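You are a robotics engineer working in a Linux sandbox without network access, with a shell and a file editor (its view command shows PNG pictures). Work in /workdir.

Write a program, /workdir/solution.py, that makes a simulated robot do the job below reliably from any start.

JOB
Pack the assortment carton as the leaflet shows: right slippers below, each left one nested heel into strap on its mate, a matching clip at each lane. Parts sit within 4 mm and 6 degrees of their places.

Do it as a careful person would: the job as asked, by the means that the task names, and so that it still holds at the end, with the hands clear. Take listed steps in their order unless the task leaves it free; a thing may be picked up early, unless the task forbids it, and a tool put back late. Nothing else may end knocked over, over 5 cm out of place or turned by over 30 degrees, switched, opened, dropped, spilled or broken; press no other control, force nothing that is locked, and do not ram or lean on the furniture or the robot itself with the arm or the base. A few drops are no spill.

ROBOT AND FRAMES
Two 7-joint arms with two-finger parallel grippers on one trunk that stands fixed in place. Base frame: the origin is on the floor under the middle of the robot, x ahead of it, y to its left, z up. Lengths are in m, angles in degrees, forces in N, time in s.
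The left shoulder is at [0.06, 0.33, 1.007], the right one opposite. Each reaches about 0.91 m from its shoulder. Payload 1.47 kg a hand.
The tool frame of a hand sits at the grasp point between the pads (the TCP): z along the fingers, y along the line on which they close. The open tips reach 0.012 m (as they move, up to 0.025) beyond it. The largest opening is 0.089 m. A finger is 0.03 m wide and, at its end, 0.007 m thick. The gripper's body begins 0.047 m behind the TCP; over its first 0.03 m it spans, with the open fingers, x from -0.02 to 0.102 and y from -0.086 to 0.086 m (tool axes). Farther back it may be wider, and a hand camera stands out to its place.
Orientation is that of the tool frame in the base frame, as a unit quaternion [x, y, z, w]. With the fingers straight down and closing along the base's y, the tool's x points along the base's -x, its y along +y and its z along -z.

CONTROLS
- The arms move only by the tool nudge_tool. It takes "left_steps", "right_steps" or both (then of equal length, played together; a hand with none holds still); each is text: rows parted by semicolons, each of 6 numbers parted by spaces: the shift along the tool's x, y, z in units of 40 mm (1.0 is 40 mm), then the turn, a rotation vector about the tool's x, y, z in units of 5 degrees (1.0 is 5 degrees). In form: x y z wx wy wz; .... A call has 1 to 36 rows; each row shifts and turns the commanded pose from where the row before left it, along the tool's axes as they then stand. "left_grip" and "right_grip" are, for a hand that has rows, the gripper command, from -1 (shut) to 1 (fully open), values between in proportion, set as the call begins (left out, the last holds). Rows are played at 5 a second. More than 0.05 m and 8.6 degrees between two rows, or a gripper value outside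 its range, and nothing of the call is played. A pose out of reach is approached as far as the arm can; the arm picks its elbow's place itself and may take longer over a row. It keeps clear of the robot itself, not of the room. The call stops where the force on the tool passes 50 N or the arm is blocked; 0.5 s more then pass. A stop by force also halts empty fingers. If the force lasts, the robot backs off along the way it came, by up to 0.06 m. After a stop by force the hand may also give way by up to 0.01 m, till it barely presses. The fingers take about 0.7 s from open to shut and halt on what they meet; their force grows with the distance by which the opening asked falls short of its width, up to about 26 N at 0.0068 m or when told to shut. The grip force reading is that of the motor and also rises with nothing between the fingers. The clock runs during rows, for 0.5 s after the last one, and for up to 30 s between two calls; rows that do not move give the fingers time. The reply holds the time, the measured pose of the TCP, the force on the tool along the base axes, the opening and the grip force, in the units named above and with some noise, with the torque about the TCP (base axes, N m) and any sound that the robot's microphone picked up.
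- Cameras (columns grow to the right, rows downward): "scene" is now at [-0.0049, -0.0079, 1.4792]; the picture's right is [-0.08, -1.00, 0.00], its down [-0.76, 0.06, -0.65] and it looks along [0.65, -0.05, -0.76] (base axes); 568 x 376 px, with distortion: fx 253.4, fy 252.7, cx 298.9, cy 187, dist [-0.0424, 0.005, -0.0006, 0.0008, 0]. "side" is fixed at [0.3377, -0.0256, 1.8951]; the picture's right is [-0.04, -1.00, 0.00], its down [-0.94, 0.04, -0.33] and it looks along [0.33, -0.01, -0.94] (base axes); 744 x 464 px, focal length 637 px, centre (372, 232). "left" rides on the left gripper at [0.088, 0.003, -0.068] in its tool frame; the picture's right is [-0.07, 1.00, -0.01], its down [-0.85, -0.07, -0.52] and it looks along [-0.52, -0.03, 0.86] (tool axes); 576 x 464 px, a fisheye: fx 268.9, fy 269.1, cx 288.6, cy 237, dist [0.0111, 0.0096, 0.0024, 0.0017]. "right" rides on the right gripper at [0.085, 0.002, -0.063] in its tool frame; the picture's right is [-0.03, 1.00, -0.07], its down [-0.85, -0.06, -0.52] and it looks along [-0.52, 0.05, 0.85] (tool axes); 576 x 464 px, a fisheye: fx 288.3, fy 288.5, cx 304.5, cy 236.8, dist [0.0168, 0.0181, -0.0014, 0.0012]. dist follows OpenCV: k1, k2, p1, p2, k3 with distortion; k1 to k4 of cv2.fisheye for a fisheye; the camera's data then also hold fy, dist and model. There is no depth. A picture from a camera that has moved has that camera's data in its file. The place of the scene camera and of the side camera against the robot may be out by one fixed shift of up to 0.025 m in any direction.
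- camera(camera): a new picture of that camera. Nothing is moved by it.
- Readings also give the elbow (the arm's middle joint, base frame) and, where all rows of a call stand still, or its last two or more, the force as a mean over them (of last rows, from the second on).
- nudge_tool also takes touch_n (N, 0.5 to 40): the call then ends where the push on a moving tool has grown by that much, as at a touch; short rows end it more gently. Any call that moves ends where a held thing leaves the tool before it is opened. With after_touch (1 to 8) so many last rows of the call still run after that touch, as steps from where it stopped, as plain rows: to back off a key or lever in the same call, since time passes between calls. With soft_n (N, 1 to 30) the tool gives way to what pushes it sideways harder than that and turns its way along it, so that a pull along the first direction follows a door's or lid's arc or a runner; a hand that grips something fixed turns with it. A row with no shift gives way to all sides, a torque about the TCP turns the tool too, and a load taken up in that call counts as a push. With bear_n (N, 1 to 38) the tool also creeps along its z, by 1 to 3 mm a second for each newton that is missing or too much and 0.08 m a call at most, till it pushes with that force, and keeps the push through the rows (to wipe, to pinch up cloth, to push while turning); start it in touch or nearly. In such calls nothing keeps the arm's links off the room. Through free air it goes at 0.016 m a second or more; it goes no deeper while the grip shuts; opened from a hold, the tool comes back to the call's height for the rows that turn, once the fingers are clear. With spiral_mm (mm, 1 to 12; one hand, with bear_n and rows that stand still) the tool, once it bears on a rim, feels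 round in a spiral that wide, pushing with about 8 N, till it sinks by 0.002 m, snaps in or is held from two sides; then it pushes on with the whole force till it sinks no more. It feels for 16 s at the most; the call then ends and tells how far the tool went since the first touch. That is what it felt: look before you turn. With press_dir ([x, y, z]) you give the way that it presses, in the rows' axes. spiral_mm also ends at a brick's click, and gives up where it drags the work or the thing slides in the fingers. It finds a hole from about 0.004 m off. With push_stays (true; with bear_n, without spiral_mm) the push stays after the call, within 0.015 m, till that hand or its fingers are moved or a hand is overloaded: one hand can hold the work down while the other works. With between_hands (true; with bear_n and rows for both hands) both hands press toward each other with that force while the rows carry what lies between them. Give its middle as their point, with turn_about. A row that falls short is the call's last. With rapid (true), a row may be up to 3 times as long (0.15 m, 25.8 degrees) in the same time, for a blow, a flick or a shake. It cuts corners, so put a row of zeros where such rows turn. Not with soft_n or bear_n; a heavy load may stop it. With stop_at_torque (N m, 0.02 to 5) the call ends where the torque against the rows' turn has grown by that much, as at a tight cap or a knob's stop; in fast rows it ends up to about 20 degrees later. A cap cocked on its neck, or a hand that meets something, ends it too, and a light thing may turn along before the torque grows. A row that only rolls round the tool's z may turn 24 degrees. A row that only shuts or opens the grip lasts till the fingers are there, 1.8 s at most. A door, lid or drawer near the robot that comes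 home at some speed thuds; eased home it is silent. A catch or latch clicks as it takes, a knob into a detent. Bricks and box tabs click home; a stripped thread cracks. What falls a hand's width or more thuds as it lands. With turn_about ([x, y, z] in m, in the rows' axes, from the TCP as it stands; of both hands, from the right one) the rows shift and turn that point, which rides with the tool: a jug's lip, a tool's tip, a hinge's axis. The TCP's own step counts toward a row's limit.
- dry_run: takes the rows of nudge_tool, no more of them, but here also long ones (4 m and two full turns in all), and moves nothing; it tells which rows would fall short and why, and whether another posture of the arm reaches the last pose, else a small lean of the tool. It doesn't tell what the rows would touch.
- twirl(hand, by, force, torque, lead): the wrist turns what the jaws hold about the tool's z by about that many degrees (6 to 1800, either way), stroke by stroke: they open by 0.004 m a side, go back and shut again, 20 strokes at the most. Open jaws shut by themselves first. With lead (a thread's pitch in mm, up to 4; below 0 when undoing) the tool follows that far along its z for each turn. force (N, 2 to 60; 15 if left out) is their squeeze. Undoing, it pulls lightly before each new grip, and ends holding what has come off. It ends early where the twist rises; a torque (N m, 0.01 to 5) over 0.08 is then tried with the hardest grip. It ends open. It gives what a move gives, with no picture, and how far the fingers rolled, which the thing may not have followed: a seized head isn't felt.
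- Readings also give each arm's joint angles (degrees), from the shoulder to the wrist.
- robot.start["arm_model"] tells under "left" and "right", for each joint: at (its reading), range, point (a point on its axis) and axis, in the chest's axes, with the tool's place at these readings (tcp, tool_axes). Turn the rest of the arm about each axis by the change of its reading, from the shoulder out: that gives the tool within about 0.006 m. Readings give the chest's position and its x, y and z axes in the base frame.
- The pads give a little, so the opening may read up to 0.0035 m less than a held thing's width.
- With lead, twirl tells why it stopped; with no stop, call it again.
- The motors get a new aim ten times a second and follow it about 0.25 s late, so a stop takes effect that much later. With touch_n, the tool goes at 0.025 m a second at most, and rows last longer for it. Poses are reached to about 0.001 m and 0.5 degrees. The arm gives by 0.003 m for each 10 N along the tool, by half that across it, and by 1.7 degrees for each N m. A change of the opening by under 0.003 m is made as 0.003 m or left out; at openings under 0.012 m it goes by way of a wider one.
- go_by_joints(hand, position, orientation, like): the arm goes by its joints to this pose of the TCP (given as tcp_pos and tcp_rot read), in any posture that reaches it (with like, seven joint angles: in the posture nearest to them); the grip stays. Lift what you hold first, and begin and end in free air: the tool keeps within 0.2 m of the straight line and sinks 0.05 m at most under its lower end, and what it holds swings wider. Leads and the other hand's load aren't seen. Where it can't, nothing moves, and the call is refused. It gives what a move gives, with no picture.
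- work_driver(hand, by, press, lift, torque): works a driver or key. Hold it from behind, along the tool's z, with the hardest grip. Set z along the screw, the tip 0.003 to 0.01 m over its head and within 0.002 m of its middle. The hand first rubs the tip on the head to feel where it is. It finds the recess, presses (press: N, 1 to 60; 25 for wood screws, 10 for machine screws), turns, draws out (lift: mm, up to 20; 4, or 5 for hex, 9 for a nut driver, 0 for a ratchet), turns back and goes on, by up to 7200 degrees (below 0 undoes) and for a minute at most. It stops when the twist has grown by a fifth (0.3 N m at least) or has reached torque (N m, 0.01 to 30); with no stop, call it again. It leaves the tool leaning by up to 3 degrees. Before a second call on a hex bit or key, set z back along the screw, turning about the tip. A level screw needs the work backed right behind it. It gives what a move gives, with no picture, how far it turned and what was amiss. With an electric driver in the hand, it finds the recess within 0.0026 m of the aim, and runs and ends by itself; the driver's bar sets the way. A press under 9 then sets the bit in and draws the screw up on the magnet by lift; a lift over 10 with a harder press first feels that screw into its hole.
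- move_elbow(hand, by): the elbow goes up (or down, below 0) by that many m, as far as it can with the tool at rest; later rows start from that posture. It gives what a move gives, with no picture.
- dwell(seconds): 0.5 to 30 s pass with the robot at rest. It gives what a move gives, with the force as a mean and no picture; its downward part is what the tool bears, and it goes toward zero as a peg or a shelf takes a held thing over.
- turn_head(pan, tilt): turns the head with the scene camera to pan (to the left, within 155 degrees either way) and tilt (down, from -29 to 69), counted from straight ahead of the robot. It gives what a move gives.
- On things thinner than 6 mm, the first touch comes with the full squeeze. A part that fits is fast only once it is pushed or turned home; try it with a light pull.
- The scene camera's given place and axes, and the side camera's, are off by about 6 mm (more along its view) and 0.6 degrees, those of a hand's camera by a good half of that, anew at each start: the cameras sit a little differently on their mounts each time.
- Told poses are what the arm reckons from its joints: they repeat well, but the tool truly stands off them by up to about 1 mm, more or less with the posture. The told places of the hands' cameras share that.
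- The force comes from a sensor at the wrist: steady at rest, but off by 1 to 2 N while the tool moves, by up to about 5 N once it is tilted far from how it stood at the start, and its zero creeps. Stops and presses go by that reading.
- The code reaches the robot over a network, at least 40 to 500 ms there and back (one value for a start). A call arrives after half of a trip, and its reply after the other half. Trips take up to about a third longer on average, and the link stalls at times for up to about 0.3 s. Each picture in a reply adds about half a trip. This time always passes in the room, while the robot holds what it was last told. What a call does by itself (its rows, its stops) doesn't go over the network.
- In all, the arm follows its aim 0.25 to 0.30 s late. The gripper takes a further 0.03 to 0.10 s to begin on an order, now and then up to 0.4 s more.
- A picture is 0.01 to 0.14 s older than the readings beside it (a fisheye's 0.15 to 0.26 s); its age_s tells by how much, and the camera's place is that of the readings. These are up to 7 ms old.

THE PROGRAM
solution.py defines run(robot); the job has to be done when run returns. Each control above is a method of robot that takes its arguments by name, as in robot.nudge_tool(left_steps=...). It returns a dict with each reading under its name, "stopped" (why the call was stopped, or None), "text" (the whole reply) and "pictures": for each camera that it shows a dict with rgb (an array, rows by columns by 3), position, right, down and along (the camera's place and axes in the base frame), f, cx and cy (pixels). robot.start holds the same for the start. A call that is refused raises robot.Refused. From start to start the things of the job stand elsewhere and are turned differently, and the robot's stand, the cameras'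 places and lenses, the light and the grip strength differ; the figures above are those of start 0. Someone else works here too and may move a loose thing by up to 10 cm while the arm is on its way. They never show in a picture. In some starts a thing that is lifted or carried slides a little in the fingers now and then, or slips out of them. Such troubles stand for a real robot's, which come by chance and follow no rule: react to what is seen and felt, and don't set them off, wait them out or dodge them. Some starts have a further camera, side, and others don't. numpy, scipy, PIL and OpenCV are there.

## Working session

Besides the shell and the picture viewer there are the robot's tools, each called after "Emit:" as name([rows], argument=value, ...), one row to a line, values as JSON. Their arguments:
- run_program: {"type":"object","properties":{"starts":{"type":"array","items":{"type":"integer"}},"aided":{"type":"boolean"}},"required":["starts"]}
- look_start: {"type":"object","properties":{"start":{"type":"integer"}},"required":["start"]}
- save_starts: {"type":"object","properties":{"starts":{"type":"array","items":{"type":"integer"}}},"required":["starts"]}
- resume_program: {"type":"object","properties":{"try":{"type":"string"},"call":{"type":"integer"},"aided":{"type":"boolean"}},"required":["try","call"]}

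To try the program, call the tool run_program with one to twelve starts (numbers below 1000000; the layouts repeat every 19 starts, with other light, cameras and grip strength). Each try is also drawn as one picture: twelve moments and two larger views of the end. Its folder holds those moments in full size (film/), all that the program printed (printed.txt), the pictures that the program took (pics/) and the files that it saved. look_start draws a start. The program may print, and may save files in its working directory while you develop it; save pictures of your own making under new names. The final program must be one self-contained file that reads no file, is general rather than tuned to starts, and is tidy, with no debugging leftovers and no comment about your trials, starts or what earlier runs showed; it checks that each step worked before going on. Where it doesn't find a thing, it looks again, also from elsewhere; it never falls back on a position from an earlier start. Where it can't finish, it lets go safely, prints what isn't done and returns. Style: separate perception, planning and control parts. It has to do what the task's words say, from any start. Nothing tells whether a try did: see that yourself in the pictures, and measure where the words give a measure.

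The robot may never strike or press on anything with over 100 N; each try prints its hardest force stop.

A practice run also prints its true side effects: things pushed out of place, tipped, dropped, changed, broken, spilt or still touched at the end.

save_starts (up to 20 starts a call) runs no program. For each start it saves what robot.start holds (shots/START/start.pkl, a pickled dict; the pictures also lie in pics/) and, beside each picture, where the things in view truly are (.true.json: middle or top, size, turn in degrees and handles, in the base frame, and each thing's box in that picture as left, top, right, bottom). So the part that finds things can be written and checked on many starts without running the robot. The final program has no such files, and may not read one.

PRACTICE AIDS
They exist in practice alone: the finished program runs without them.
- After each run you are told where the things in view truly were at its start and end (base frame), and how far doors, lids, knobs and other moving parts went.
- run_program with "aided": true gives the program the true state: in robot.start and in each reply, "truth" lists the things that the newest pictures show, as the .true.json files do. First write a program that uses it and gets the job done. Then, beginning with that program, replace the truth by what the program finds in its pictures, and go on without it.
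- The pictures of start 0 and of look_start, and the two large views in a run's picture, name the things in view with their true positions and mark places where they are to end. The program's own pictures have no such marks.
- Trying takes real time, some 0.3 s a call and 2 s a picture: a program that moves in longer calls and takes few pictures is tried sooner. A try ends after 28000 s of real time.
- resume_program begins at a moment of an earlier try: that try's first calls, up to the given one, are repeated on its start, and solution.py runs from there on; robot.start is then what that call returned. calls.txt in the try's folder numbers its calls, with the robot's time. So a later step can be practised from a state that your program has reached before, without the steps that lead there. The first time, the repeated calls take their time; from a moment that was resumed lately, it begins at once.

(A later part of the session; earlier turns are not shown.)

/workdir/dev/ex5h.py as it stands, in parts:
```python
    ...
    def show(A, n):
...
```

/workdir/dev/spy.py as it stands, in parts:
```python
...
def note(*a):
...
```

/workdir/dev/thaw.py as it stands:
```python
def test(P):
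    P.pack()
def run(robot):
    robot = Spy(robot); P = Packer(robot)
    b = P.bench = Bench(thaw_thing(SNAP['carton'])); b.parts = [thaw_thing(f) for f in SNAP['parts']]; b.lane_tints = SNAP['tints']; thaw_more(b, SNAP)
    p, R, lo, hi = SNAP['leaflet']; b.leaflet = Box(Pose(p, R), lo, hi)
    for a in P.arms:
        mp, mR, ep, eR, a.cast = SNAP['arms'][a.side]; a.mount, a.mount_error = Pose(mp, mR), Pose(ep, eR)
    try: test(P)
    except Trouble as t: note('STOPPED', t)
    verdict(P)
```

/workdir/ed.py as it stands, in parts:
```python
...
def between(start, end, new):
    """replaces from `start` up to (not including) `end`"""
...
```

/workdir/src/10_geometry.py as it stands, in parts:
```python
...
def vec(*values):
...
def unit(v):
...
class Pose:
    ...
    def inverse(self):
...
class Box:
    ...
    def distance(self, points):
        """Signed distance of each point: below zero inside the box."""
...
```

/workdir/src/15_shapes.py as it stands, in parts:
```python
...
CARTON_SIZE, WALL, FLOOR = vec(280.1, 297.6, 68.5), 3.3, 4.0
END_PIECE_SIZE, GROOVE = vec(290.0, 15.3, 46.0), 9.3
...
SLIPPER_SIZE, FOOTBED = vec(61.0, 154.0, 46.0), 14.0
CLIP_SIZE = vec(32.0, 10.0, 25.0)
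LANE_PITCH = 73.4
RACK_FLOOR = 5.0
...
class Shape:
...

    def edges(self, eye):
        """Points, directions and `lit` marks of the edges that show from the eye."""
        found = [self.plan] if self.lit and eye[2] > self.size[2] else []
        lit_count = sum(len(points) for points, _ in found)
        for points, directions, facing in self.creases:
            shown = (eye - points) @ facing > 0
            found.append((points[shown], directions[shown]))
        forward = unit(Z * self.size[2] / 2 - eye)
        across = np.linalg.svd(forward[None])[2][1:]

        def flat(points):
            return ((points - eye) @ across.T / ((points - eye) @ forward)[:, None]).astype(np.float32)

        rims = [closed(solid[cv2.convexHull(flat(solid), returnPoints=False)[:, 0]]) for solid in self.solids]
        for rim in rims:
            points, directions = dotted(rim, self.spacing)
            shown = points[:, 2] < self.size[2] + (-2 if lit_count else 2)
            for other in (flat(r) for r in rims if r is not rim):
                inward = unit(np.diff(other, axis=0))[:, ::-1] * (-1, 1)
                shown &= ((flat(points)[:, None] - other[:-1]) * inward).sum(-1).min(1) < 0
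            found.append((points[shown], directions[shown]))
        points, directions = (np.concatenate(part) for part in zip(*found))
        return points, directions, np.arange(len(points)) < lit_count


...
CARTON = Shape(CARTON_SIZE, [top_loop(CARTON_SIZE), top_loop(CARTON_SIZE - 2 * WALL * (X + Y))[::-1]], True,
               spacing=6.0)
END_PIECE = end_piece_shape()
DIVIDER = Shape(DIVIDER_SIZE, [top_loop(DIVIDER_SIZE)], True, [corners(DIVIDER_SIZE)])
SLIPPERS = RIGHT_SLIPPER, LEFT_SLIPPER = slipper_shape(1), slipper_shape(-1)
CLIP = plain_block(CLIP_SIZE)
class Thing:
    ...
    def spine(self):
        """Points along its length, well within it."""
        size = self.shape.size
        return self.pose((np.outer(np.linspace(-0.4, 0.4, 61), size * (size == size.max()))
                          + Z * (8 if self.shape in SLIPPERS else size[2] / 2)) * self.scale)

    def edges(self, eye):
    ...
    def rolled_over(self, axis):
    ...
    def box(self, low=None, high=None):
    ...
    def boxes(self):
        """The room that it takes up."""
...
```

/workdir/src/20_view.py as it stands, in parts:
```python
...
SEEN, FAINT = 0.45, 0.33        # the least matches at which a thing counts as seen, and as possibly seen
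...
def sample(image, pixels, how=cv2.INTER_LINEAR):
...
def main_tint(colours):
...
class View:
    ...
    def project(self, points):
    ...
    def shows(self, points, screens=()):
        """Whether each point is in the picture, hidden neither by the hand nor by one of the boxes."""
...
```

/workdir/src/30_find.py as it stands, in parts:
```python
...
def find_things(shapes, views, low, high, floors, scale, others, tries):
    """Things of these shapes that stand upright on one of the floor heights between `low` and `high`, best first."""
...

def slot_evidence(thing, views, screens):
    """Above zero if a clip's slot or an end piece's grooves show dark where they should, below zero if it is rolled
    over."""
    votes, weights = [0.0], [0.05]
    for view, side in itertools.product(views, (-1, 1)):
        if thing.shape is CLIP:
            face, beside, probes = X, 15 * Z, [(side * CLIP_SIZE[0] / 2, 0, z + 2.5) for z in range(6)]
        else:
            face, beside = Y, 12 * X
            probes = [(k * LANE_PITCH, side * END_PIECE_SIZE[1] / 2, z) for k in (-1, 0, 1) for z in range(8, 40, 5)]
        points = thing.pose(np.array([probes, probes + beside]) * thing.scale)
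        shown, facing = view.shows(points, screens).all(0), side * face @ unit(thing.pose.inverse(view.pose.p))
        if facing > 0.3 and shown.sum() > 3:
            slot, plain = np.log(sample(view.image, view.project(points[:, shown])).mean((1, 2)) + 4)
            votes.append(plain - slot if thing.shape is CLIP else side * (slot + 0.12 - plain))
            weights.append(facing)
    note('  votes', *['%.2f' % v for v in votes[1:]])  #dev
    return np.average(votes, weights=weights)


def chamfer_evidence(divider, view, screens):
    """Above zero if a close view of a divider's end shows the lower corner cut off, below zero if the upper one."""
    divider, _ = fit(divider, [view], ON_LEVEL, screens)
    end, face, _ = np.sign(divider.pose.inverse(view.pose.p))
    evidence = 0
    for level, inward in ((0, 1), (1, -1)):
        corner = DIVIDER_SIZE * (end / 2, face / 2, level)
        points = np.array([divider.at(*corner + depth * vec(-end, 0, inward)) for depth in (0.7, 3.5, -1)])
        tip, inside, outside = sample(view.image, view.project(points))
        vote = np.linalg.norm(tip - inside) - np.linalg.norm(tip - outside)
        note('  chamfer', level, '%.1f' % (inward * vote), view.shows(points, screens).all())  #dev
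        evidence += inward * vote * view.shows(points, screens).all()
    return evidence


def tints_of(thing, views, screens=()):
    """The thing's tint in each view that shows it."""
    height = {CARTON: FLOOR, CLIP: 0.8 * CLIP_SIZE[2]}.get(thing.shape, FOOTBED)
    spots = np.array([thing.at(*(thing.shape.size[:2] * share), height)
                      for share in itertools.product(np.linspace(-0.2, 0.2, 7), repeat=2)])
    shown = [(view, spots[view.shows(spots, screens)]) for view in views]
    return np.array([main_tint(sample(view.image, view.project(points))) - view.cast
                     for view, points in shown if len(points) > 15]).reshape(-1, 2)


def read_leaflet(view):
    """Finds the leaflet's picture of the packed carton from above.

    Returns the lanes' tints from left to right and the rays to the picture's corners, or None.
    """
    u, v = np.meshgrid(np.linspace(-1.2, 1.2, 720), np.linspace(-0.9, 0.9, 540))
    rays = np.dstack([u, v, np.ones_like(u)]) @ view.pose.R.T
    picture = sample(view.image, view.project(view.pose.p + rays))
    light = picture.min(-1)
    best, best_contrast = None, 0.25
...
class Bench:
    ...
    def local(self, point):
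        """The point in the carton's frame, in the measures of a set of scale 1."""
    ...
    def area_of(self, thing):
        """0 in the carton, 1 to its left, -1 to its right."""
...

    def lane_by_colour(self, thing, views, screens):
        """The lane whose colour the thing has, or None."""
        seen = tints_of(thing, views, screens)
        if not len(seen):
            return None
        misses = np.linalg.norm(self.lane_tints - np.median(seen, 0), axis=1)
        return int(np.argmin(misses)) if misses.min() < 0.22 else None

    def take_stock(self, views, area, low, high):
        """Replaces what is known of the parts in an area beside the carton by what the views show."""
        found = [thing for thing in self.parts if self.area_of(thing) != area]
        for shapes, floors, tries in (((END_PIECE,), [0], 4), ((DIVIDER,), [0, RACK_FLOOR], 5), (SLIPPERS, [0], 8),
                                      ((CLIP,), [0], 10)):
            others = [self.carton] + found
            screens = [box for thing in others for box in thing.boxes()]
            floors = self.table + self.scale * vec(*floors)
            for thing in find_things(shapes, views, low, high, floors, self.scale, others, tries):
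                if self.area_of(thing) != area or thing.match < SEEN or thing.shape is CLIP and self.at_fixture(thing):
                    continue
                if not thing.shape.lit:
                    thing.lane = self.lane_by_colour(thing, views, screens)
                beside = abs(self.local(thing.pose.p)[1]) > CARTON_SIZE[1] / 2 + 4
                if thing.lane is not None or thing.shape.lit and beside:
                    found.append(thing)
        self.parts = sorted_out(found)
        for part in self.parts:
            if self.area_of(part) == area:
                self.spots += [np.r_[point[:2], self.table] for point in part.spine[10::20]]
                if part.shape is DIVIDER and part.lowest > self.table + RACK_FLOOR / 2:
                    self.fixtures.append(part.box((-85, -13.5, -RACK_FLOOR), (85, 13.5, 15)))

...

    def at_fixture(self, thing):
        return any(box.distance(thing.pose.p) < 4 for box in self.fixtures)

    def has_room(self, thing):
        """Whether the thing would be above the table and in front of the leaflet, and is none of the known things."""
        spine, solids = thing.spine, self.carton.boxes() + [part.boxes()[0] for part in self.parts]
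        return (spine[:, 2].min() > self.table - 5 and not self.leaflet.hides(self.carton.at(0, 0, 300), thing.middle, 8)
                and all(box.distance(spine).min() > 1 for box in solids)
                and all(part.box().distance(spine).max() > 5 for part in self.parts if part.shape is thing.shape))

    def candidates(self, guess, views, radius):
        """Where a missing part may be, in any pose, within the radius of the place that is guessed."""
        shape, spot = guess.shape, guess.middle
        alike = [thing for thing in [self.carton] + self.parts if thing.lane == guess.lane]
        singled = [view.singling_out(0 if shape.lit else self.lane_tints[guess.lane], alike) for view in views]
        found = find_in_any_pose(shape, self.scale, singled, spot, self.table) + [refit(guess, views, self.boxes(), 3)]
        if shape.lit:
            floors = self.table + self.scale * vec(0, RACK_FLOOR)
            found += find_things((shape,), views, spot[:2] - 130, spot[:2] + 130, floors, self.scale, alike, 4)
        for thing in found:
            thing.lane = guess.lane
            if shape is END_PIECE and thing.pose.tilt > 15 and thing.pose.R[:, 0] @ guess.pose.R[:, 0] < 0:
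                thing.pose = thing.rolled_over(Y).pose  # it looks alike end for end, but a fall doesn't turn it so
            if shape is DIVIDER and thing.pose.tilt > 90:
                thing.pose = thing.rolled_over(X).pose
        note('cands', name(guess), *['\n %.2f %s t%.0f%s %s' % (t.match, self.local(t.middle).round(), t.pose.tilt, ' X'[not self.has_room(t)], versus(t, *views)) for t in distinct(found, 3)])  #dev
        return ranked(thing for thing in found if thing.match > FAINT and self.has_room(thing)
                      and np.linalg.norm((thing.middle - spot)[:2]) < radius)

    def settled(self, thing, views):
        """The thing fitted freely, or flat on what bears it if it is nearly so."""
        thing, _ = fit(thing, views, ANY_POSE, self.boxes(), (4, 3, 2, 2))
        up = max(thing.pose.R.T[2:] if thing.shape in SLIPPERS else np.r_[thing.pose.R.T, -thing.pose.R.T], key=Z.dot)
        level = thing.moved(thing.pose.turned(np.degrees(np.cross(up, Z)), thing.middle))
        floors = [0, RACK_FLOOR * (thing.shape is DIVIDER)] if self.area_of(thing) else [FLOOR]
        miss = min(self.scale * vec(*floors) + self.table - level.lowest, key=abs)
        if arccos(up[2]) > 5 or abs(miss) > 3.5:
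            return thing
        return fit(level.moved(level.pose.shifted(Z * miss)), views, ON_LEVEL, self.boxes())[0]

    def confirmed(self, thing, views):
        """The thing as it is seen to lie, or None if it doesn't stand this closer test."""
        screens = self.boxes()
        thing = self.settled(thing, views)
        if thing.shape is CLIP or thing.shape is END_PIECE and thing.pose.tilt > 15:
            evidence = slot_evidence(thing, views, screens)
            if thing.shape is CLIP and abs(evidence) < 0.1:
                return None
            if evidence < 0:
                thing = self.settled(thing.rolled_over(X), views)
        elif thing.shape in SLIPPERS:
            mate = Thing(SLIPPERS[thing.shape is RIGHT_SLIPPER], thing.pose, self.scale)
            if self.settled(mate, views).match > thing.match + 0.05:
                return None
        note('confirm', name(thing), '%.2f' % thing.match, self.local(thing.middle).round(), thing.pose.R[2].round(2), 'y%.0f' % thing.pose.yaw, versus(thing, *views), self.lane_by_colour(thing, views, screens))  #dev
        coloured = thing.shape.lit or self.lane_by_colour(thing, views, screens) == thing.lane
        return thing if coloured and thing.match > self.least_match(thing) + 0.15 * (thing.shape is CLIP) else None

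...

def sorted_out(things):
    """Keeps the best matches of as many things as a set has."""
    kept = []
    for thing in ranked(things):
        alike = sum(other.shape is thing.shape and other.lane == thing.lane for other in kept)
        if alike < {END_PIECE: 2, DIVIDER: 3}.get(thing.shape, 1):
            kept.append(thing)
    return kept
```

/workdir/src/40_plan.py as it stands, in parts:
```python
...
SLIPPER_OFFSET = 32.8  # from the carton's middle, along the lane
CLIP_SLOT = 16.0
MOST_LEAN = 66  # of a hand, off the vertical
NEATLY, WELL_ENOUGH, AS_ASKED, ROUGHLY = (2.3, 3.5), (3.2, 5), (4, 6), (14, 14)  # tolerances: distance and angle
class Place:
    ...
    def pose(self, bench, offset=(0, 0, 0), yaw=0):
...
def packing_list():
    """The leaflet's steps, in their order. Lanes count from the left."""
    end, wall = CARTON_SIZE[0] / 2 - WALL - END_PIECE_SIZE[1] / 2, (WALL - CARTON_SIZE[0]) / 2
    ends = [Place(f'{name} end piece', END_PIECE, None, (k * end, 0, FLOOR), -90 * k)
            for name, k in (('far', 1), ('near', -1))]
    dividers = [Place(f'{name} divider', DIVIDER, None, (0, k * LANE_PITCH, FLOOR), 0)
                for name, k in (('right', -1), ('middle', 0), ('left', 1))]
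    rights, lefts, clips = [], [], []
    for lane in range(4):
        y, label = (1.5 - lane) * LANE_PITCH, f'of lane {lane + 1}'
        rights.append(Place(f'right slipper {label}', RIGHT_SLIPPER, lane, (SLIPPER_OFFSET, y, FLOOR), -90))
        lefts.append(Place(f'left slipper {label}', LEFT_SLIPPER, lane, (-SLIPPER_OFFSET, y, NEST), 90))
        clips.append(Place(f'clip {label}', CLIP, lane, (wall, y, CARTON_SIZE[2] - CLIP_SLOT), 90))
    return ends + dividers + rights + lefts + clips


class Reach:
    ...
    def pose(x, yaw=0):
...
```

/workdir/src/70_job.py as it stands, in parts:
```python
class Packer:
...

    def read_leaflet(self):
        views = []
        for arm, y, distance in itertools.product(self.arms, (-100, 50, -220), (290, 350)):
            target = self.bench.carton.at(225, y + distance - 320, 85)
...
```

View /workdir/v/a.png

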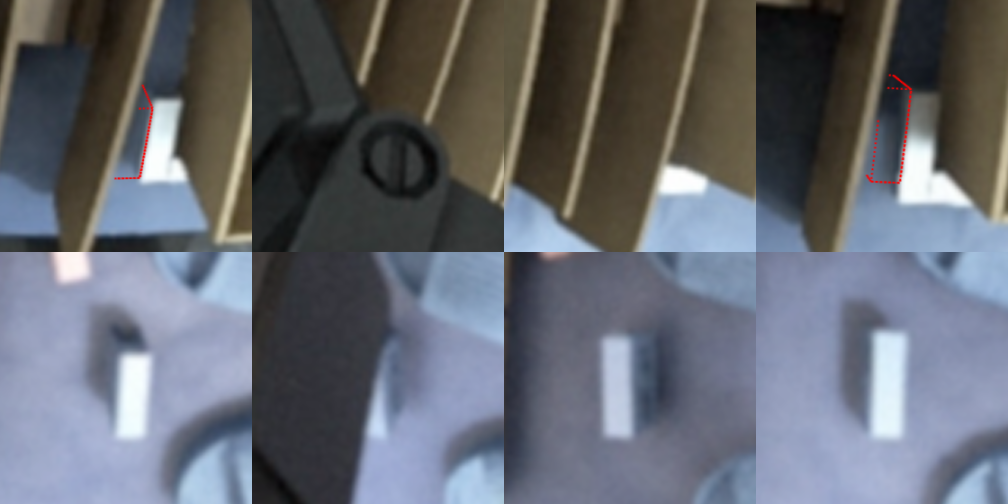

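```bash
cd /workdir && head -22 src/10_geometry.py && sed -n '/^class Box/,/^def /p' src/10_geometry.py && python - <<'E'
import sys; sys.path.insert(0,'/workdir'); from ed import *
between("def slot_evidence","def chamfer_evidence",'''def slot_evidence(clip, views, screens):
    """Above zero if a clip's narrow faces show a stripe where its slot should be, below zero if it is rolled over."""
    (x, _, z), steps = CLIP_SIZE / 2, np.linspace(-1, 1, 7)
    stripes = {level: [(0, 0.05)] for level in (-1, 1)}
    for view, level, side in itertools.product(views, stripes, (-1, 0, 1)):
        normal = side * X if side else level * Z
        line = [(side * x, 0, level * (8 + 2.5 * step)) if side else (11 * step, 0, level * z) for step in steps]
        points = clip.pose(np.array([line + vec(0, y, z) for y in (-3.4, -1.2, 0, 1.2, 3.4)]) * clip.scale)
        shown, facing = view.shows(points, screens).all(0), clip.pose.R @ normal @ unit(view.pose.p - clip.middle)
        if facing > 0.4 and shown.sum() > 3:
            light = np.log(sample(view.image, view.project(points[:, shown])).mean((1, 2)) + 4)
            stripes[level].append((abs(light[1:-1] - light[[0, -1]].mean()).max(), facing))
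    note('  votes', *[[round(float(v), 2) for v, _ in s[1:]] for s in stripes.values()])  #dev
    low, high = (np.average(*np.transpose(votes)[:1], weights=np.transpose(votes)[1]) for votes in stripes.values())
    return low - high


def groove_evidence(piece, views, screens):
    """Above zero if an end piece's grooves show dark in the face that should have them, below zero if in the other."""
    evidence = 0
    for view in views:
        facing = unit(piece.pose.inverse(view.pose.p))[1]
        probes = [(k * LANE_PITCH, np.sign(facing) * END_PIECE_SIZE[1] / 2, z) for k in (-1, 0, 1) for z in range(8, 40, 5)]
        points = piece.pose(np.array([probes, probes + 12 * X]) * piece.scale)
        shown = view.shows(points, screens).all(0)
        if abs(facing) > 0.3 and shown.sum() > 3:
            groove, plain = np.log(sample(view.image, view.project(points[:, shown])).mean((1, 2)) + 4)
            evidence += facing * (groove + 0.12 - plain)
    return evidence


''')
between("def tints_of","def read_leaflet",'''def tints_of(thing, views, screens=()):
    """The thing's tint in each view that shows it. A clip's top glares, so its faces are looked at if they show."""
    shares = np.array(list(itertools.product(np.linspace(-0.2, 0.2, 7), repeat=2)))
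    height = {CARTON: FLOOR, CLIP: CLIP_SIZE[2]}.get(thing.shape, FOOTBED)
    tops, faces = [], []
    for view in views:
        patches, facing = [(tops, np.insert(shares * thing.shape.size[:2], 2, height, 1))], thing.facing(view.pose.p)
        if thing.shape is CLIP and abs(facing) > 0.2:
            patches.append((faces, np.insert(1.6 * shares + (0, 0.5), 1, np.sign(facing) / 2, 1) * CLIP_SIZE))
        for found, patch in patches:
            points = thing.pose(patch * thing.scale)
            points = points[view.shows(points, screens)]
            if len(points) > 15:
                found.append(main_tint(sample(view.image, view.project(points))) - view.cast)
    return faces or tops


''')
sub("        facing = unit(piece.pose.inverse(view.pose.p))[1]\n","        facing = piece.facing(view.pose.p)\n")
sub('''    def edges(self, eye):
        fallen =''','''    def facing(self, eye):
        """How squarely a plate's broad face is seen from the eye: 1 or -1 head on, 0 edge on."""
        return unit(self.pose.inverse(eye))[1]

    def edges(self, eye):
        fallen =''')
sub('''        size = self.shape.size
        return self.pose((np.outer(np.linspace(-0.4, 0.4, 61), size * (size == size.max()))
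                          + Z * (8 if self.shape in SLIPPERS else size[2] / 2)) * self.scale)
''','''        size = self.shape.size
        height = size[2] * (0.18 if self.shape in SLIPPERS else 0.82 if self.shape is CLIP else 0.5)
        return self.pose((np.outer(np.linspace(-0.4, 0.4, 61), size * (size == size.max())) + Z * height) * self.scale)
''')
between("    def lane_by_colour","        for part in self.parts:\n            if self.area_of(part) == area",'''    def colour_misses(self, thing, views, screens):
        """How far the thing's tint is from that of each lane."""
        seen = tints_of(thing, views, screens)
        return np.linalg.norm(self.lane_tints - np.median(seen, 0), axis=1) if seen else np.ones(4)

    def sorted_out(self, misses):
        """Of things with these misses in colour, the likeliest ones that make up a set, each given its lane."""
        kept = []
        for shape, count in ((END_PIECE, 2), (DIVIDER, 3), (RIGHT_SLIPPER, 4), (LEFT_SLIPPER, 4), (CLIP, 4)):
            things = [thing for thing in misses if thing.shape is shape]
            gains = np.array([(thing.match + (not self.area_of(thing)) - 5 * misses[thing] ** 2)
                              * likely_lanes(misses[thing]) for thing in things]).reshape(-1, 4)[:, :count]
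            for index, lane in zip(*linear_sum_assignment(gains, maximize=True)):
                if gains[index, lane] > 0:
                    things[index].lane = None if shape.lit else int(lane)
                    kept.append(things[index])
        return kept

    def take_stock(self, views, area, low, high):
        """Replaces what is known of the parts in an area beside the carton by what the views show."""
        found = {part: vec(*(part.lane not in (None, lane) for lane in range(4)))
                 for part in self.parts if self.area_of(part) != area}
        for shapes, floors, tries in (((END_PIECE,), [0], 4), ((DIVIDER,), [0, RACK_FLOOR], 5), (SLIPPERS, [0], 8),
                                      ((CLIP,), [0], 10)):
            others = [self.carton, *found]
            screens = [box for thing in others for box in thing.boxes()]
            floors = self.table + self.scale * vec(*floors)
            for thing in find_things(shapes, views, low, high, floors, self.scale, others, tries):
                misses = np.zeros(4) if thing.shape.lit else self.colour_misses(thing, views, screens)
                beside = abs(self.local(thing.pose.p)[1]) > CARTON_SIZE[1] / 2 + 4 or not thing.shape.lit
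                if (self.area_of(thing) == area and beside and thing.match > SEEN and any(likely_lanes(misses))
                        and not self.in_fixture(thing)):
                    found[thing] = misses
        self.parts = self.sorted_out(found)
''')
between("\n\ndef sorted_out(things)",None,"")
sub('''def read_leaflet(view):
''','''def likely_lanes(misses):
    """For each lane, whether a thing whose tint misses those of the lanes by so much may belong to it."""
    return misses < min(0.25, misses.min() + 0.12)


def read_leaflet(view):
''')
sub('''    def at_fixture(self, thing):
        return any(box.distance(thing.pose.p) < 4 for box in self.fixtures)
''','''    def in_fixture(self, thing):
        """Whether what looks like a clip is a part of a bracket or of the rack."""
        return thing.shape is CLIP and any(box.distance(thing.middle) < 2.5 for box in self.fixtures)
''')
sub('''                and all(box.distance(spine).min() > 1 for box in solids)
''','''                and all(box.distance(spine).min() > 1 for box in solids) and not self.in_fixture(thing)
''')
sub('''        if shape.lit:
            floors = self.table + self.scale * vec(0, RACK_FLOOR)
            found += find_things((shape,), views, spot[:2] - 130, spot[:2] + 130, floors, self.scale, alike, 4)
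''','''        if shape not in SLIPPERS:
            floors = self.table + self.scale * vec(0, RACK_FLOOR if shape.lit else CLIP_SEAT)
            found += find_things((shape,), views, spot[:2] - 130, spot[:2] + 130, floors, self.scale,
                                 alike * shape.lit, 4)
''')
sub('''        floors = [0, RACK_FLOOR * (thing.shape is DIVIDER)] if self.area_of(thing) else [FLOOR]
''','''        floors = [0, RACK_FLOOR * (thing.shape is DIVIDER)] if self.area_of(thing) else [FLOOR]
        floors += [CLIP_SEAT] * (thing.shape is CLIP)
''')
between("        if thing.shape is CLIP or thing.shape is END_PIECE and thing.pose.tilt > 15:","        elif thing.shape in SLIPPERS:\n            mate",'''        if thing.shape is CLIP or thing.shape is END_PIECE and thing.pose.tilt > 15:
            if (slot_evidence if thing.shape is CLIP else groove_evidence)(thing, views, screens) < 0:
                thing = self.settled(thing.rolled_over(X), views)
''')
sub("self.lane_by_colour(thing, views, screens))  #dev","thing.shape.lit or (100 * self.colour_misses(thing, views, screens)).round())  #dev")
sub("self.lane_by_colour(thing, views, screens) == thing.lane","likely_lanes(self.colour_misses(thing, views, screens))[thing.lane]")
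sub("CLIP_SLOT = 16.0\n","")
sub("(wall, y, CARTON_SIZE[2] - CLIP_SLOT)","(wall, y, CLIP_SEAT)")
E
grep -n "CLIP_SLOT\|^RACK_FLOOR\|^CLIP_SIZE\|lane_by_colour\|at_fixture" src/*.py dev/spy.py dev/thaw.py; sed -n 1,22p src/15_shapes.py
```

```text
"""Packs the assortment carton: end pieces, dividers, right slippers, left slippers, clips.

Lengths are in mm and angles in degrees; only View and Arm deal in the robot's metres.
The parts' measures are those of a set of scale 1. The set's true scale is taken from the carton.
"""
import collections
import contextlib
import copy
import functools
import itertools

import cv2
import numpy as np
from scipy import fft
from scipy.interpolate import CubicSpline
from scipy.spatial.transform import Rotation

# ======================================================================================================
# Geometry
# ======================================================================================================

X, Y, Z = np.eye(3)
class Box:
    def __init__(self, pose, low, high):
        self.pose, self.low, self.high = pose, vec(*low), vec(*high)

    def distance(self, points):
        """Signed distance of each point: below zero inside the box."""
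        local = self.pose.inverse(points)
        out = np.maximum(self.low - local, local - self.high)
        return np.linalg.norm(np.maximum(out, 0), axis=-1) + np.minimum(out.max(-1), 0)

    def hides(self, eye, points, margin):
        """Whether the box, grown by the margin, stands between the eye and each point."""
        inward = self.pose.inverse
        origin = inward(eye)
        ray = inward(points) - origin + 1e-9
        a, b = (self.low - margin - origin) / ray, (self.high + margin - origin) / ray
        return np.maximum(np.minimum(a, b).max(-1), 0) < np.minimum(np.maximum(a, b).min(-1), 1)


def hand_rotation(heading, lean=(0, 0)):
src/15_shapes.py:11:CLIP_SIZE = vec(32.0, 10.0, 25.0)
src/15_shapes.py:13:RACK_FLOOR = 5.0


# ======================================================================================================
# The parts
# ======================================================================================================

CARTON_SIZE, WALL, FLOOR = vec(280.1, 297.6, 68.5), 3.3, 4.0
END_PIECE_SIZE, GROOVE = vec(290.0, 15.3, 46.0), 9.3
DIVIDER_SIZE = vec(260.0, 3.0, 57.0)
SLIPPER_SIZE, FOOTBED = vec(61.0, 154.0, 46.0), 14.0
CLIP_SIZE = vec(32.0, 10.0, 25.0)
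LANE_PITCH = 73.4
RACK_FLOOR = 5.0
STRAP_REAR, STRAP_MIDDLE, STRAP_FRONT = 3.4, 29.7, 53.5
NEST = 21.0  # a nested slipper's underside, on the rim of its mate's sole

# A right slipper with its toe toward +y: the sole's outline, its wall as (inset, height at the heel, height at
# the toe), and the strap's arches at the rear, in the middle and at the front.
SOLE = ((0.1, -77.4), (16.6, -72.2), (24.7, -54.4), (26.0, -25.2), (29.4, 4.7), (29.9, 34.9),
        (24.0, 58.2), (11.0, 71.8), (-3.1, 75.3), (-18.2, 70.5), (-27.9, 55.6), (-30.3, 29.7),
        (-27.6, 0.2), (-23.7, -28.0), (-24.7, -54.5), (-16.7, -72.5))
SOLE_WALL = ((4.8, 0.4, 2.4), (0.2, 2.9, 4.1), (0.0, 14.1, 11.5), (0.5, 17.2, 15.3))
```

```bash
cd /workdir; wc -l src/*; cat src/10_geometry.py src/15_shapes.py
```

```text
   144 src/10_geometry.py
   207 src/15_shapes.py
    82 src/20_view.py
   175 src/25_fit.py
   418 src/30_find.py
   425 src/40_plan.py
   154 src/60_arm.py
   629 src/70_job.py
  2234 total
"""Packs the assortment carton: end pieces, dividers, right slippers, left slippers, clips.

Lengths are in mm and angles in degrees; only View and Arm deal in the robot's metres.
The parts' measures are those of a set of scale 1. The set's true scale is taken from the carton.
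"""
import collections
import contextlib
import copy
import functools
import itertools

import cv2
import numpy as np
from scipy import fft
from scipy.interpolate import CubicSpline
from scipy.spatial.transform import Rotation

# ======================================================================================================
# Geometry
# ======================================================================================================

X, Y, Z = np.eye(3)
WIDE = 89.0  # the fingers' largest opening


def vec(*values):
    return np.array(values, float)


def unit(v):
    return v / (np.linalg.norm(v, axis=-1, keepdims=True) + 1e-12)


def wrap(angle, period=360):
    return (angle + period / 2) % period - period / 2


def sin(angle):
    return np.sin(np.radians(angle))


def cos(angle):
    return np.cos(np.radians(angle))


def arccos(value):
    return np.degrees(np.arccos(np.clip(value, -1, 1)))


def toward(angle):
    return vec(cos(angle), sin(angle), 0)


def bearing(v):
    return np.degrees(np.arctan2(v[1], v[0]))


def turn(rotation_vector):
    return cv2.Rodrigues(np.radians(rotation_vector))[0]


def angle_of(R):
    return arccos((np.trace(R) - 1) / 2)


class Pose:
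    """A rigid frame. `a @ b` chains two frames, `a(points)` maps points out of the frame."""

    def __init__(self, p=(0, 0, 0), R=None, yaw=0):
        self.p = np.array(p, float)
        self.R = turn(Z * yaw) if R is None else R

    def __matmul__(self, other):
        return Pose(self(other.p), self.R @ other.R)

    def __call__(self, points):
        return np.asarray(points, float) @ self.R.T + self.p

    @property
    def inverse(self):
        return Pose(-self.p @ self.R, self.R.T)

    @property
    def yaw(self):
        return bearing(self.R[:, 0])

    @property
    def tilt(self):
        return arccos(self.R[2, 2])

    def shifted(self, by):
        return Pose(self.p + by, self.R)

    def turned(self, rotation_vector, about=None):
        R, about = turn(rotation_vector), self.p if about is None else about
        return Pose(about + R @ (self.p - about), R @ self.R)


class Box:
    def __init__(self, pose, low, high):
        self.pose, self.low, self.high = pose, vec(*low), vec(*high)

    def distance(self, points):
        """Signed distance of each point: below zero inside the box."""
        local = self.pose.inverse(points)
        out = np.maximum(self.low - local, local - self.high)
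        return np.linalg.norm(np.maximum(out, 0), axis=-1) + np.minimum(out.max(-1), 0)

    def hides(self, eye, points, margin):
        """Whether the box, grown by the margin, stands between the eye and each point."""
        inward = self.pose.inverse
        origin = inward(eye)
        ray = inward(points) - origin + 1e-9
        a, b = (self.low - margin - origin) / ray, (self.high + margin - origin) / ray
        return np.maximum(np.minimum(a, b).max(-1), 0) < np.minimum(np.maximum(a, b).min(-1), 1)


def hand_rotation(heading, lean=(0, 0)):
    """The hand with its camera side toward `heading`, the fingers leaning off the vertical toward (x, y)."""
    return turn(vec(lean[1], -lean[0], 0)) @ turn(Z * heading) @ np.diag([1.0, -1.0, -1.0])


def heading_and_lean(R):
    lean = unit(R[:2, 2]) * arccos(-R[2, 2])
    return bearing(turn(vec(-lean[1], lean[0], 0)) @ R[:, 0]), lean


def finger_reach(opening):
    """How far the fingertips stand beyond the TCP at this opening."""
    return np.sqrt(55.0 ** 2 - (opening / 2 - 9) ** 2) - 30.07


def at_tips(point, R, opening):
    """The TCP pose that puts the middle between the fingertips on the point."""
    return Pose(point - R[:, 2] * finger_reach(opening), R)


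def way_out(hand):
    """The steepest way up along the faces of the pads."""
    return unit(Z - hand.R[:, 1] * hand.R[2, 1])


class Trouble(Exception):
    """A step did not go as planned."""


# ======================================================================================================
# The parts
# ======================================================================================================

CARTON_SIZE, WALL, FLOOR = vec(280.1, 297.6, 68.5), 3.3, 4.0
END_PIECE_SIZE, GROOVE = vec(290.0, 15.3, 46.0), 9.3
DIVIDER_SIZE = vec(260.0, 3.0, 57.0)
SLIPPER_SIZE, FOOTBED = vec(61.0, 154.0, 46.0), 14.0
CLIP_SIZE = vec(32.0, 10.0, 25.0)
LANE_PITCH = 73.4
RACK_FLOOR = 5.0
STRAP_REAR, STRAP_MIDDLE, STRAP_FRONT = 3.4, 29.7, 53.5
NEST = 21.0  # a nested slipper's underside, on the rim of its mate's sole

# A right slipper with its toe toward +y: the sole's outline, its wall as (inset, height at the heel, height at
# the toe), and the strap's arches at the rear, in the middle and at the front.
SOLE = ((0.1, -77.4), (16.6, -72.2), (24.7, -54.4), (26.0, -25.2), (29.4, 4.7), (29.9, 34.9),
        (24.0, 58.2), (11.0, 71.8), (-3.1, 75.3), (-18.2, 70.5), (-27.9, 55.6), (-30.3, 29.7),
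        (-27.6, 0.2), (-23.7, -28.0), (-24.7, -54.5), (-16.7, -72.5))
SOLE_WALL = ((4.8, 0.4, 2.4), (0.2, 2.9, 4.1), (0.0, 14.1, 11.5), (0.5, 17.2, 15.3))
STRAP = (((-27.3, -3.8, 18.2), (-25.0, 2.9, 34.7), (-14.2, 4.7, 43.6), (-0.1, 5.5, 45.5),
          (13.6, 4.9, 43.1), (24.1, 3.6, 34.4), (28.1, -4.3, 18.6)),
         ((-29.6, 30.0, 17.0), (-25.4, 29.8, 27.6), (-13.6, 29.6, 34.8), (-0.1, 29.8, 37.5),
          (12.7, 29.4, 33.5), (24.0, 30.0, 27.3), (29.0, 30.0, 16.8)),
         ((-26.5, 57.8, 15.9), (-22.3, 55.5, 23.3), (-11.9, 53.9, 27.3), (0.0, 52.6, 28.0),
          (11.0, 51.7, 26.6), (21.5, 50.8, 22.5), (25.9, 51.0, 16.2)))


def dotted(line, spacing=3.0):
    """Evenly spaced points along a polyline, with its direction at each."""
    line = np.asarray(line, float)
    steps = np.diff(line, axis=0)
    length = np.r_[0, np.cumsum(np.linalg.norm(steps, axis=1))]
    count = max(1, int(length[-1] / spacing))
    at = (np.arange(count) + 0.5) * length[-1] / count
    index = np.searchsorted(length, at) - 1
    directions = unit(steps[index])
    return line[index] + directions * (at - length[index])[:, None], directions


def closed(loop):
    return np.concatenate([loop, loop[:1]])


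def corners(size):
    return np.array(list(itertools.product((-0.5, 0.5), (-0.5, 0.5), (0, 1)))) * size


def top_loop(size):
    """The top face's edge, anticlockwise."""
    return closed(vec((-0.5, -0.5, 1), (0.5, -0.5, 1), (0.5, 0.5, 1), (-0.5, 0.5, 1)) * size)


class Shape:
    """The edges by which a thing is seen. Its origin is the middle of its underside.

    plan: level loops that are searched for. If `lit`, they bound a top face that is lighter than what is beside it.
    solids: convex point sets whose joint silhouette shows. creases: (line, direction from which it shows).
    """

    def __init__(self, size, plan, lit=False, solids=(), creases=(), period=180, spacing=3.0):
        self.size, self.lit, self.solids, self.period, self.spacing = size, lit, solids, period, spacing
        self.plan = [np.concatenate(part) for part in zip(*(dotted(loop, spacing) for loop in plan))]
        self.creases = [dotted(line, spacing) + (facing,) for line, facing in creases]

    def squashed(self, share, centre, axis):
        """The shape as it looks when it is squeezed along the axis to that share of its size."""
        def squash(points):
            return points + (share - 1) * np.outer((points - centre) @ axis, axis)
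        shape = copy.copy(self)
        shape.solids = [squash(points) for points in self.solids]
        shape.creases = [(squash(points), *rest) for points, *rest in self.creases]
        return shape

    def block_edges(self, eye):
        """The edges of a block that has fallen over: those of all its faces that show."""
        middle, found = Z * self.size[2] / 2, []
        for a, b in itertools.combinations(corners(self.size), 2):
            if (a == b).sum() == 2 and np.any((a == b) & ((eye - a) * (a - middle) > 0)):
                found.append(dotted((a, b), self.spacing))
        points, directions = (np.concatenate(part) for part in zip(*found))
        return points, directions, np.zeros(len(points), bool)

    def edges(self, eye):
        """Points, directions and `lit` marks of the edges that show from the eye."""
        found = [self.plan] if self.lit and eye[2] > self.size[2] else []
        lit_count = sum(len(points) for points, _ in found)
        for points, directions, facing in self.creases:
            shown = (eye - points) @ facing > 0
            found.append((points[shown], directions[shown]))
        forward = unit(Z * self.size[2] / 2 - eye)
        across = np.linalg.svd(forward[None])[2][1:]

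        def flat(points):
            return ((points - eye) @ across.T / ((points - eye) @ forward)[:, None]).astype(np.float32)

        rims = [closed(solid[cv2.convexHull(flat(solid), returnPoints=False)[:, 0]]) for solid in self.solids]
        for rim in rims:
            points, directions = dotted(rim, self.spacing)
            shown = points[:, 2] < self.size[2] + (-2 if lit_count else 2)
            for other in (flat(r) for r in rims if r is not rim):
                inward = unit(np.diff(other, axis=0))[:, ::-1] * (-1, 1)
                shown &= ((flat(points)[:, None] - other[:-1]) * inward).sum(-1).min(1) < 0
            found.append((points[shown], directions[shown]))
        points, directions = (np.concatenate(part) for part in zip(*found))
        return points, directions, np.arange(len(points)) < lit_count


def end_piece_shape():
    """Its three grooves face -y."""
    loop, (_, thickness, height) = top_loop(END_PIECE_SIZE), END_PIECE_SIZE
    notches = [(k * LANE_PITCH + dx * GROOVE, dy * GROOVE - thickness / 2, height)
               for k in (-1, 0, 1) for dx, dy in ((-0.5, 0), (-0.5, 1), (0.5, 1), (0.5, 0))]
    return Shape(END_PIECE_SIZE, [np.r_[loop[:1], notches, loop[1:]]], True, [corners(END_PIECE_SIZE)], period=360)


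def slipper_shape(mirror):
    curve = CubicSpline(np.arange(len(SOLE) + 1), closed(vec(*SOLE)), bc_type='periodic')
    at = np.arange(0, len(SOLE), 0.25)
    outline, inward = curve(at), unit(curve(at, 1))[:, ::-1] * (-1, 1)
    flip = vec(mirror, 1, 1)
    rings = [np.c_[outline + inward * inset, np.interp(outline[:, 1], (-77, 77), heights)] * flip
             for inset, *heights in SOLE_WALL]
    rear, middle, front = (CubicSpline(np.arange(7), arch)(np.linspace(0, 6, 19)) * flip for arch in STRAP)
    creases = [(rear[3:-3], vec(0, 1, 0.2)), (rear[3:-3] * (0.92, 1, 0.94), vec(0, -1, -0.2)),
               (front[3:-3], vec(0, -1, 0.2)), (front[3:-3] * (0.94, 1, 0.92), vec(0, 1, -0.2))]
    return Shape(SLIPPER_SIZE, [closed(rings[2])], False, [np.concatenate(rings), np.r_[rear, middle, front]],
                 creases, period=360)


def plain_block(size):
    return Shape(size, [top_loop(size)], False, [corners(size)], [(top_loop(size), Z)], spacing=1.5)


CARTON = Shape(CARTON_SIZE, [top_loop(CARTON_SIZE), top_loop(CARTON_SIZE - 2 * WALL * (X + Y))[::-1]], True,
               spacing=6.0)
END_PIECE = end_piece_shape()
DIVIDER = Shape(DIVIDER_SIZE, [top_loop(DIVIDER_SIZE)], True, [corners(DIVIDER_SIZE)])
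SLIPPERS = RIGHT_SLIPPER, LEFT_SLIPPER = slipper_shape(1), slipper_shape(-1)
CLIP = plain_block(CLIP_SIZE)


class Thing:
    """A shape at a pose, with how well it matched the pictures (0 to 1) and the lane that its colour belongs to."""

    def __init__(self, shape, pose, scale, match=0.0, lane=None):
        self.shape, self.pose, self.scale, self.match, self.lane = shape, pose, scale, match, lane

    def at(self, *point):
        """A point given in the measures of a set of scale 1."""
        return self.pose(vec(*point) * self.scale)

    @property
    def middle(self):
        return self.at(0, 0, self.shape.size[2] / 2)

    @property
    def lowest(self):
        return self.pose(np.concatenate(self.shape.solids) * self.scale)[:, 2].min()

    @property
    def spine(self):
        """Points along its length, well within it."""
        size = self.shape.size
        height = size[2] * (0.18 if self.shape in SLIPPERS else 0.82 if self.shape is CLIP else 0.5)
        return self.pose((np.outer(np.linspace(-0.4, 0.4, 61), size * (size == size.max())) + Z * height) * self.scale)

    def facing(self, eye):
        """How squarely a plate's broad face is seen from the eye: 1 or -1 head on, 0 edge on."""
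        return unit(self.pose.inverse(eye))[1]

    def edges(self, eye):
        fallen = self.shape not in SLIPPERS and self.pose.tilt > 15
        edges = self.shape.block_edges if fallen else self.shape.edges
        points, directions, lit = edges(self.pose.inverse(eye) / self.scale)
        return self.pose(points * self.scale), directions @ self.pose.R.T, lit

    def outline(self, eye):
        """Points along all the edges that may show from the eye."""
        points = self.edges(eye)[0]
        return np.r_[points, points - Z * (CARTON_SIZE[2] - FLOOR / 2) * self.scale] if self.shape is CARTON else points

    def moved(self, pose):
        thing = copy.copy(self)
        thing.pose = pose
        return thing

    def rolled_over(self, axis):
        return self.moved(self.pose.turned(self.pose.R @ axis * 180, self.middle))

    def box(self, low=None, high=None):
        if low is None:
            low, high = corners(self.shape.size)[[0, -1]]
        return Box(self.pose, vec(*low) * self.scale, vec(*high) * self.scale)

    def boxes(self):
        """The room that it takes up."""
        if self.shape is CARTON:
            x, y, z = corners(CARTON_SIZE)[-1]
            return [self.box((-x, -y, 0), (WALL - x, y, z)), self.box((x - WALL, -y, 0), (x, y, z)),
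                    self.box((-x, -y, 0), (x, WALL - y, z)), self.box((-x, y - WALL, 0), (x, y, z))]
        if self.shape in SLIPPERS:
            return [self.box((-27, -75, 0), (27, 75, 17)), self.box((-29, 0, 0), (29, 55, 30)),
                    self.box((-21, 4, 0), (21, 32, 45))]
        return [self.box()]
```

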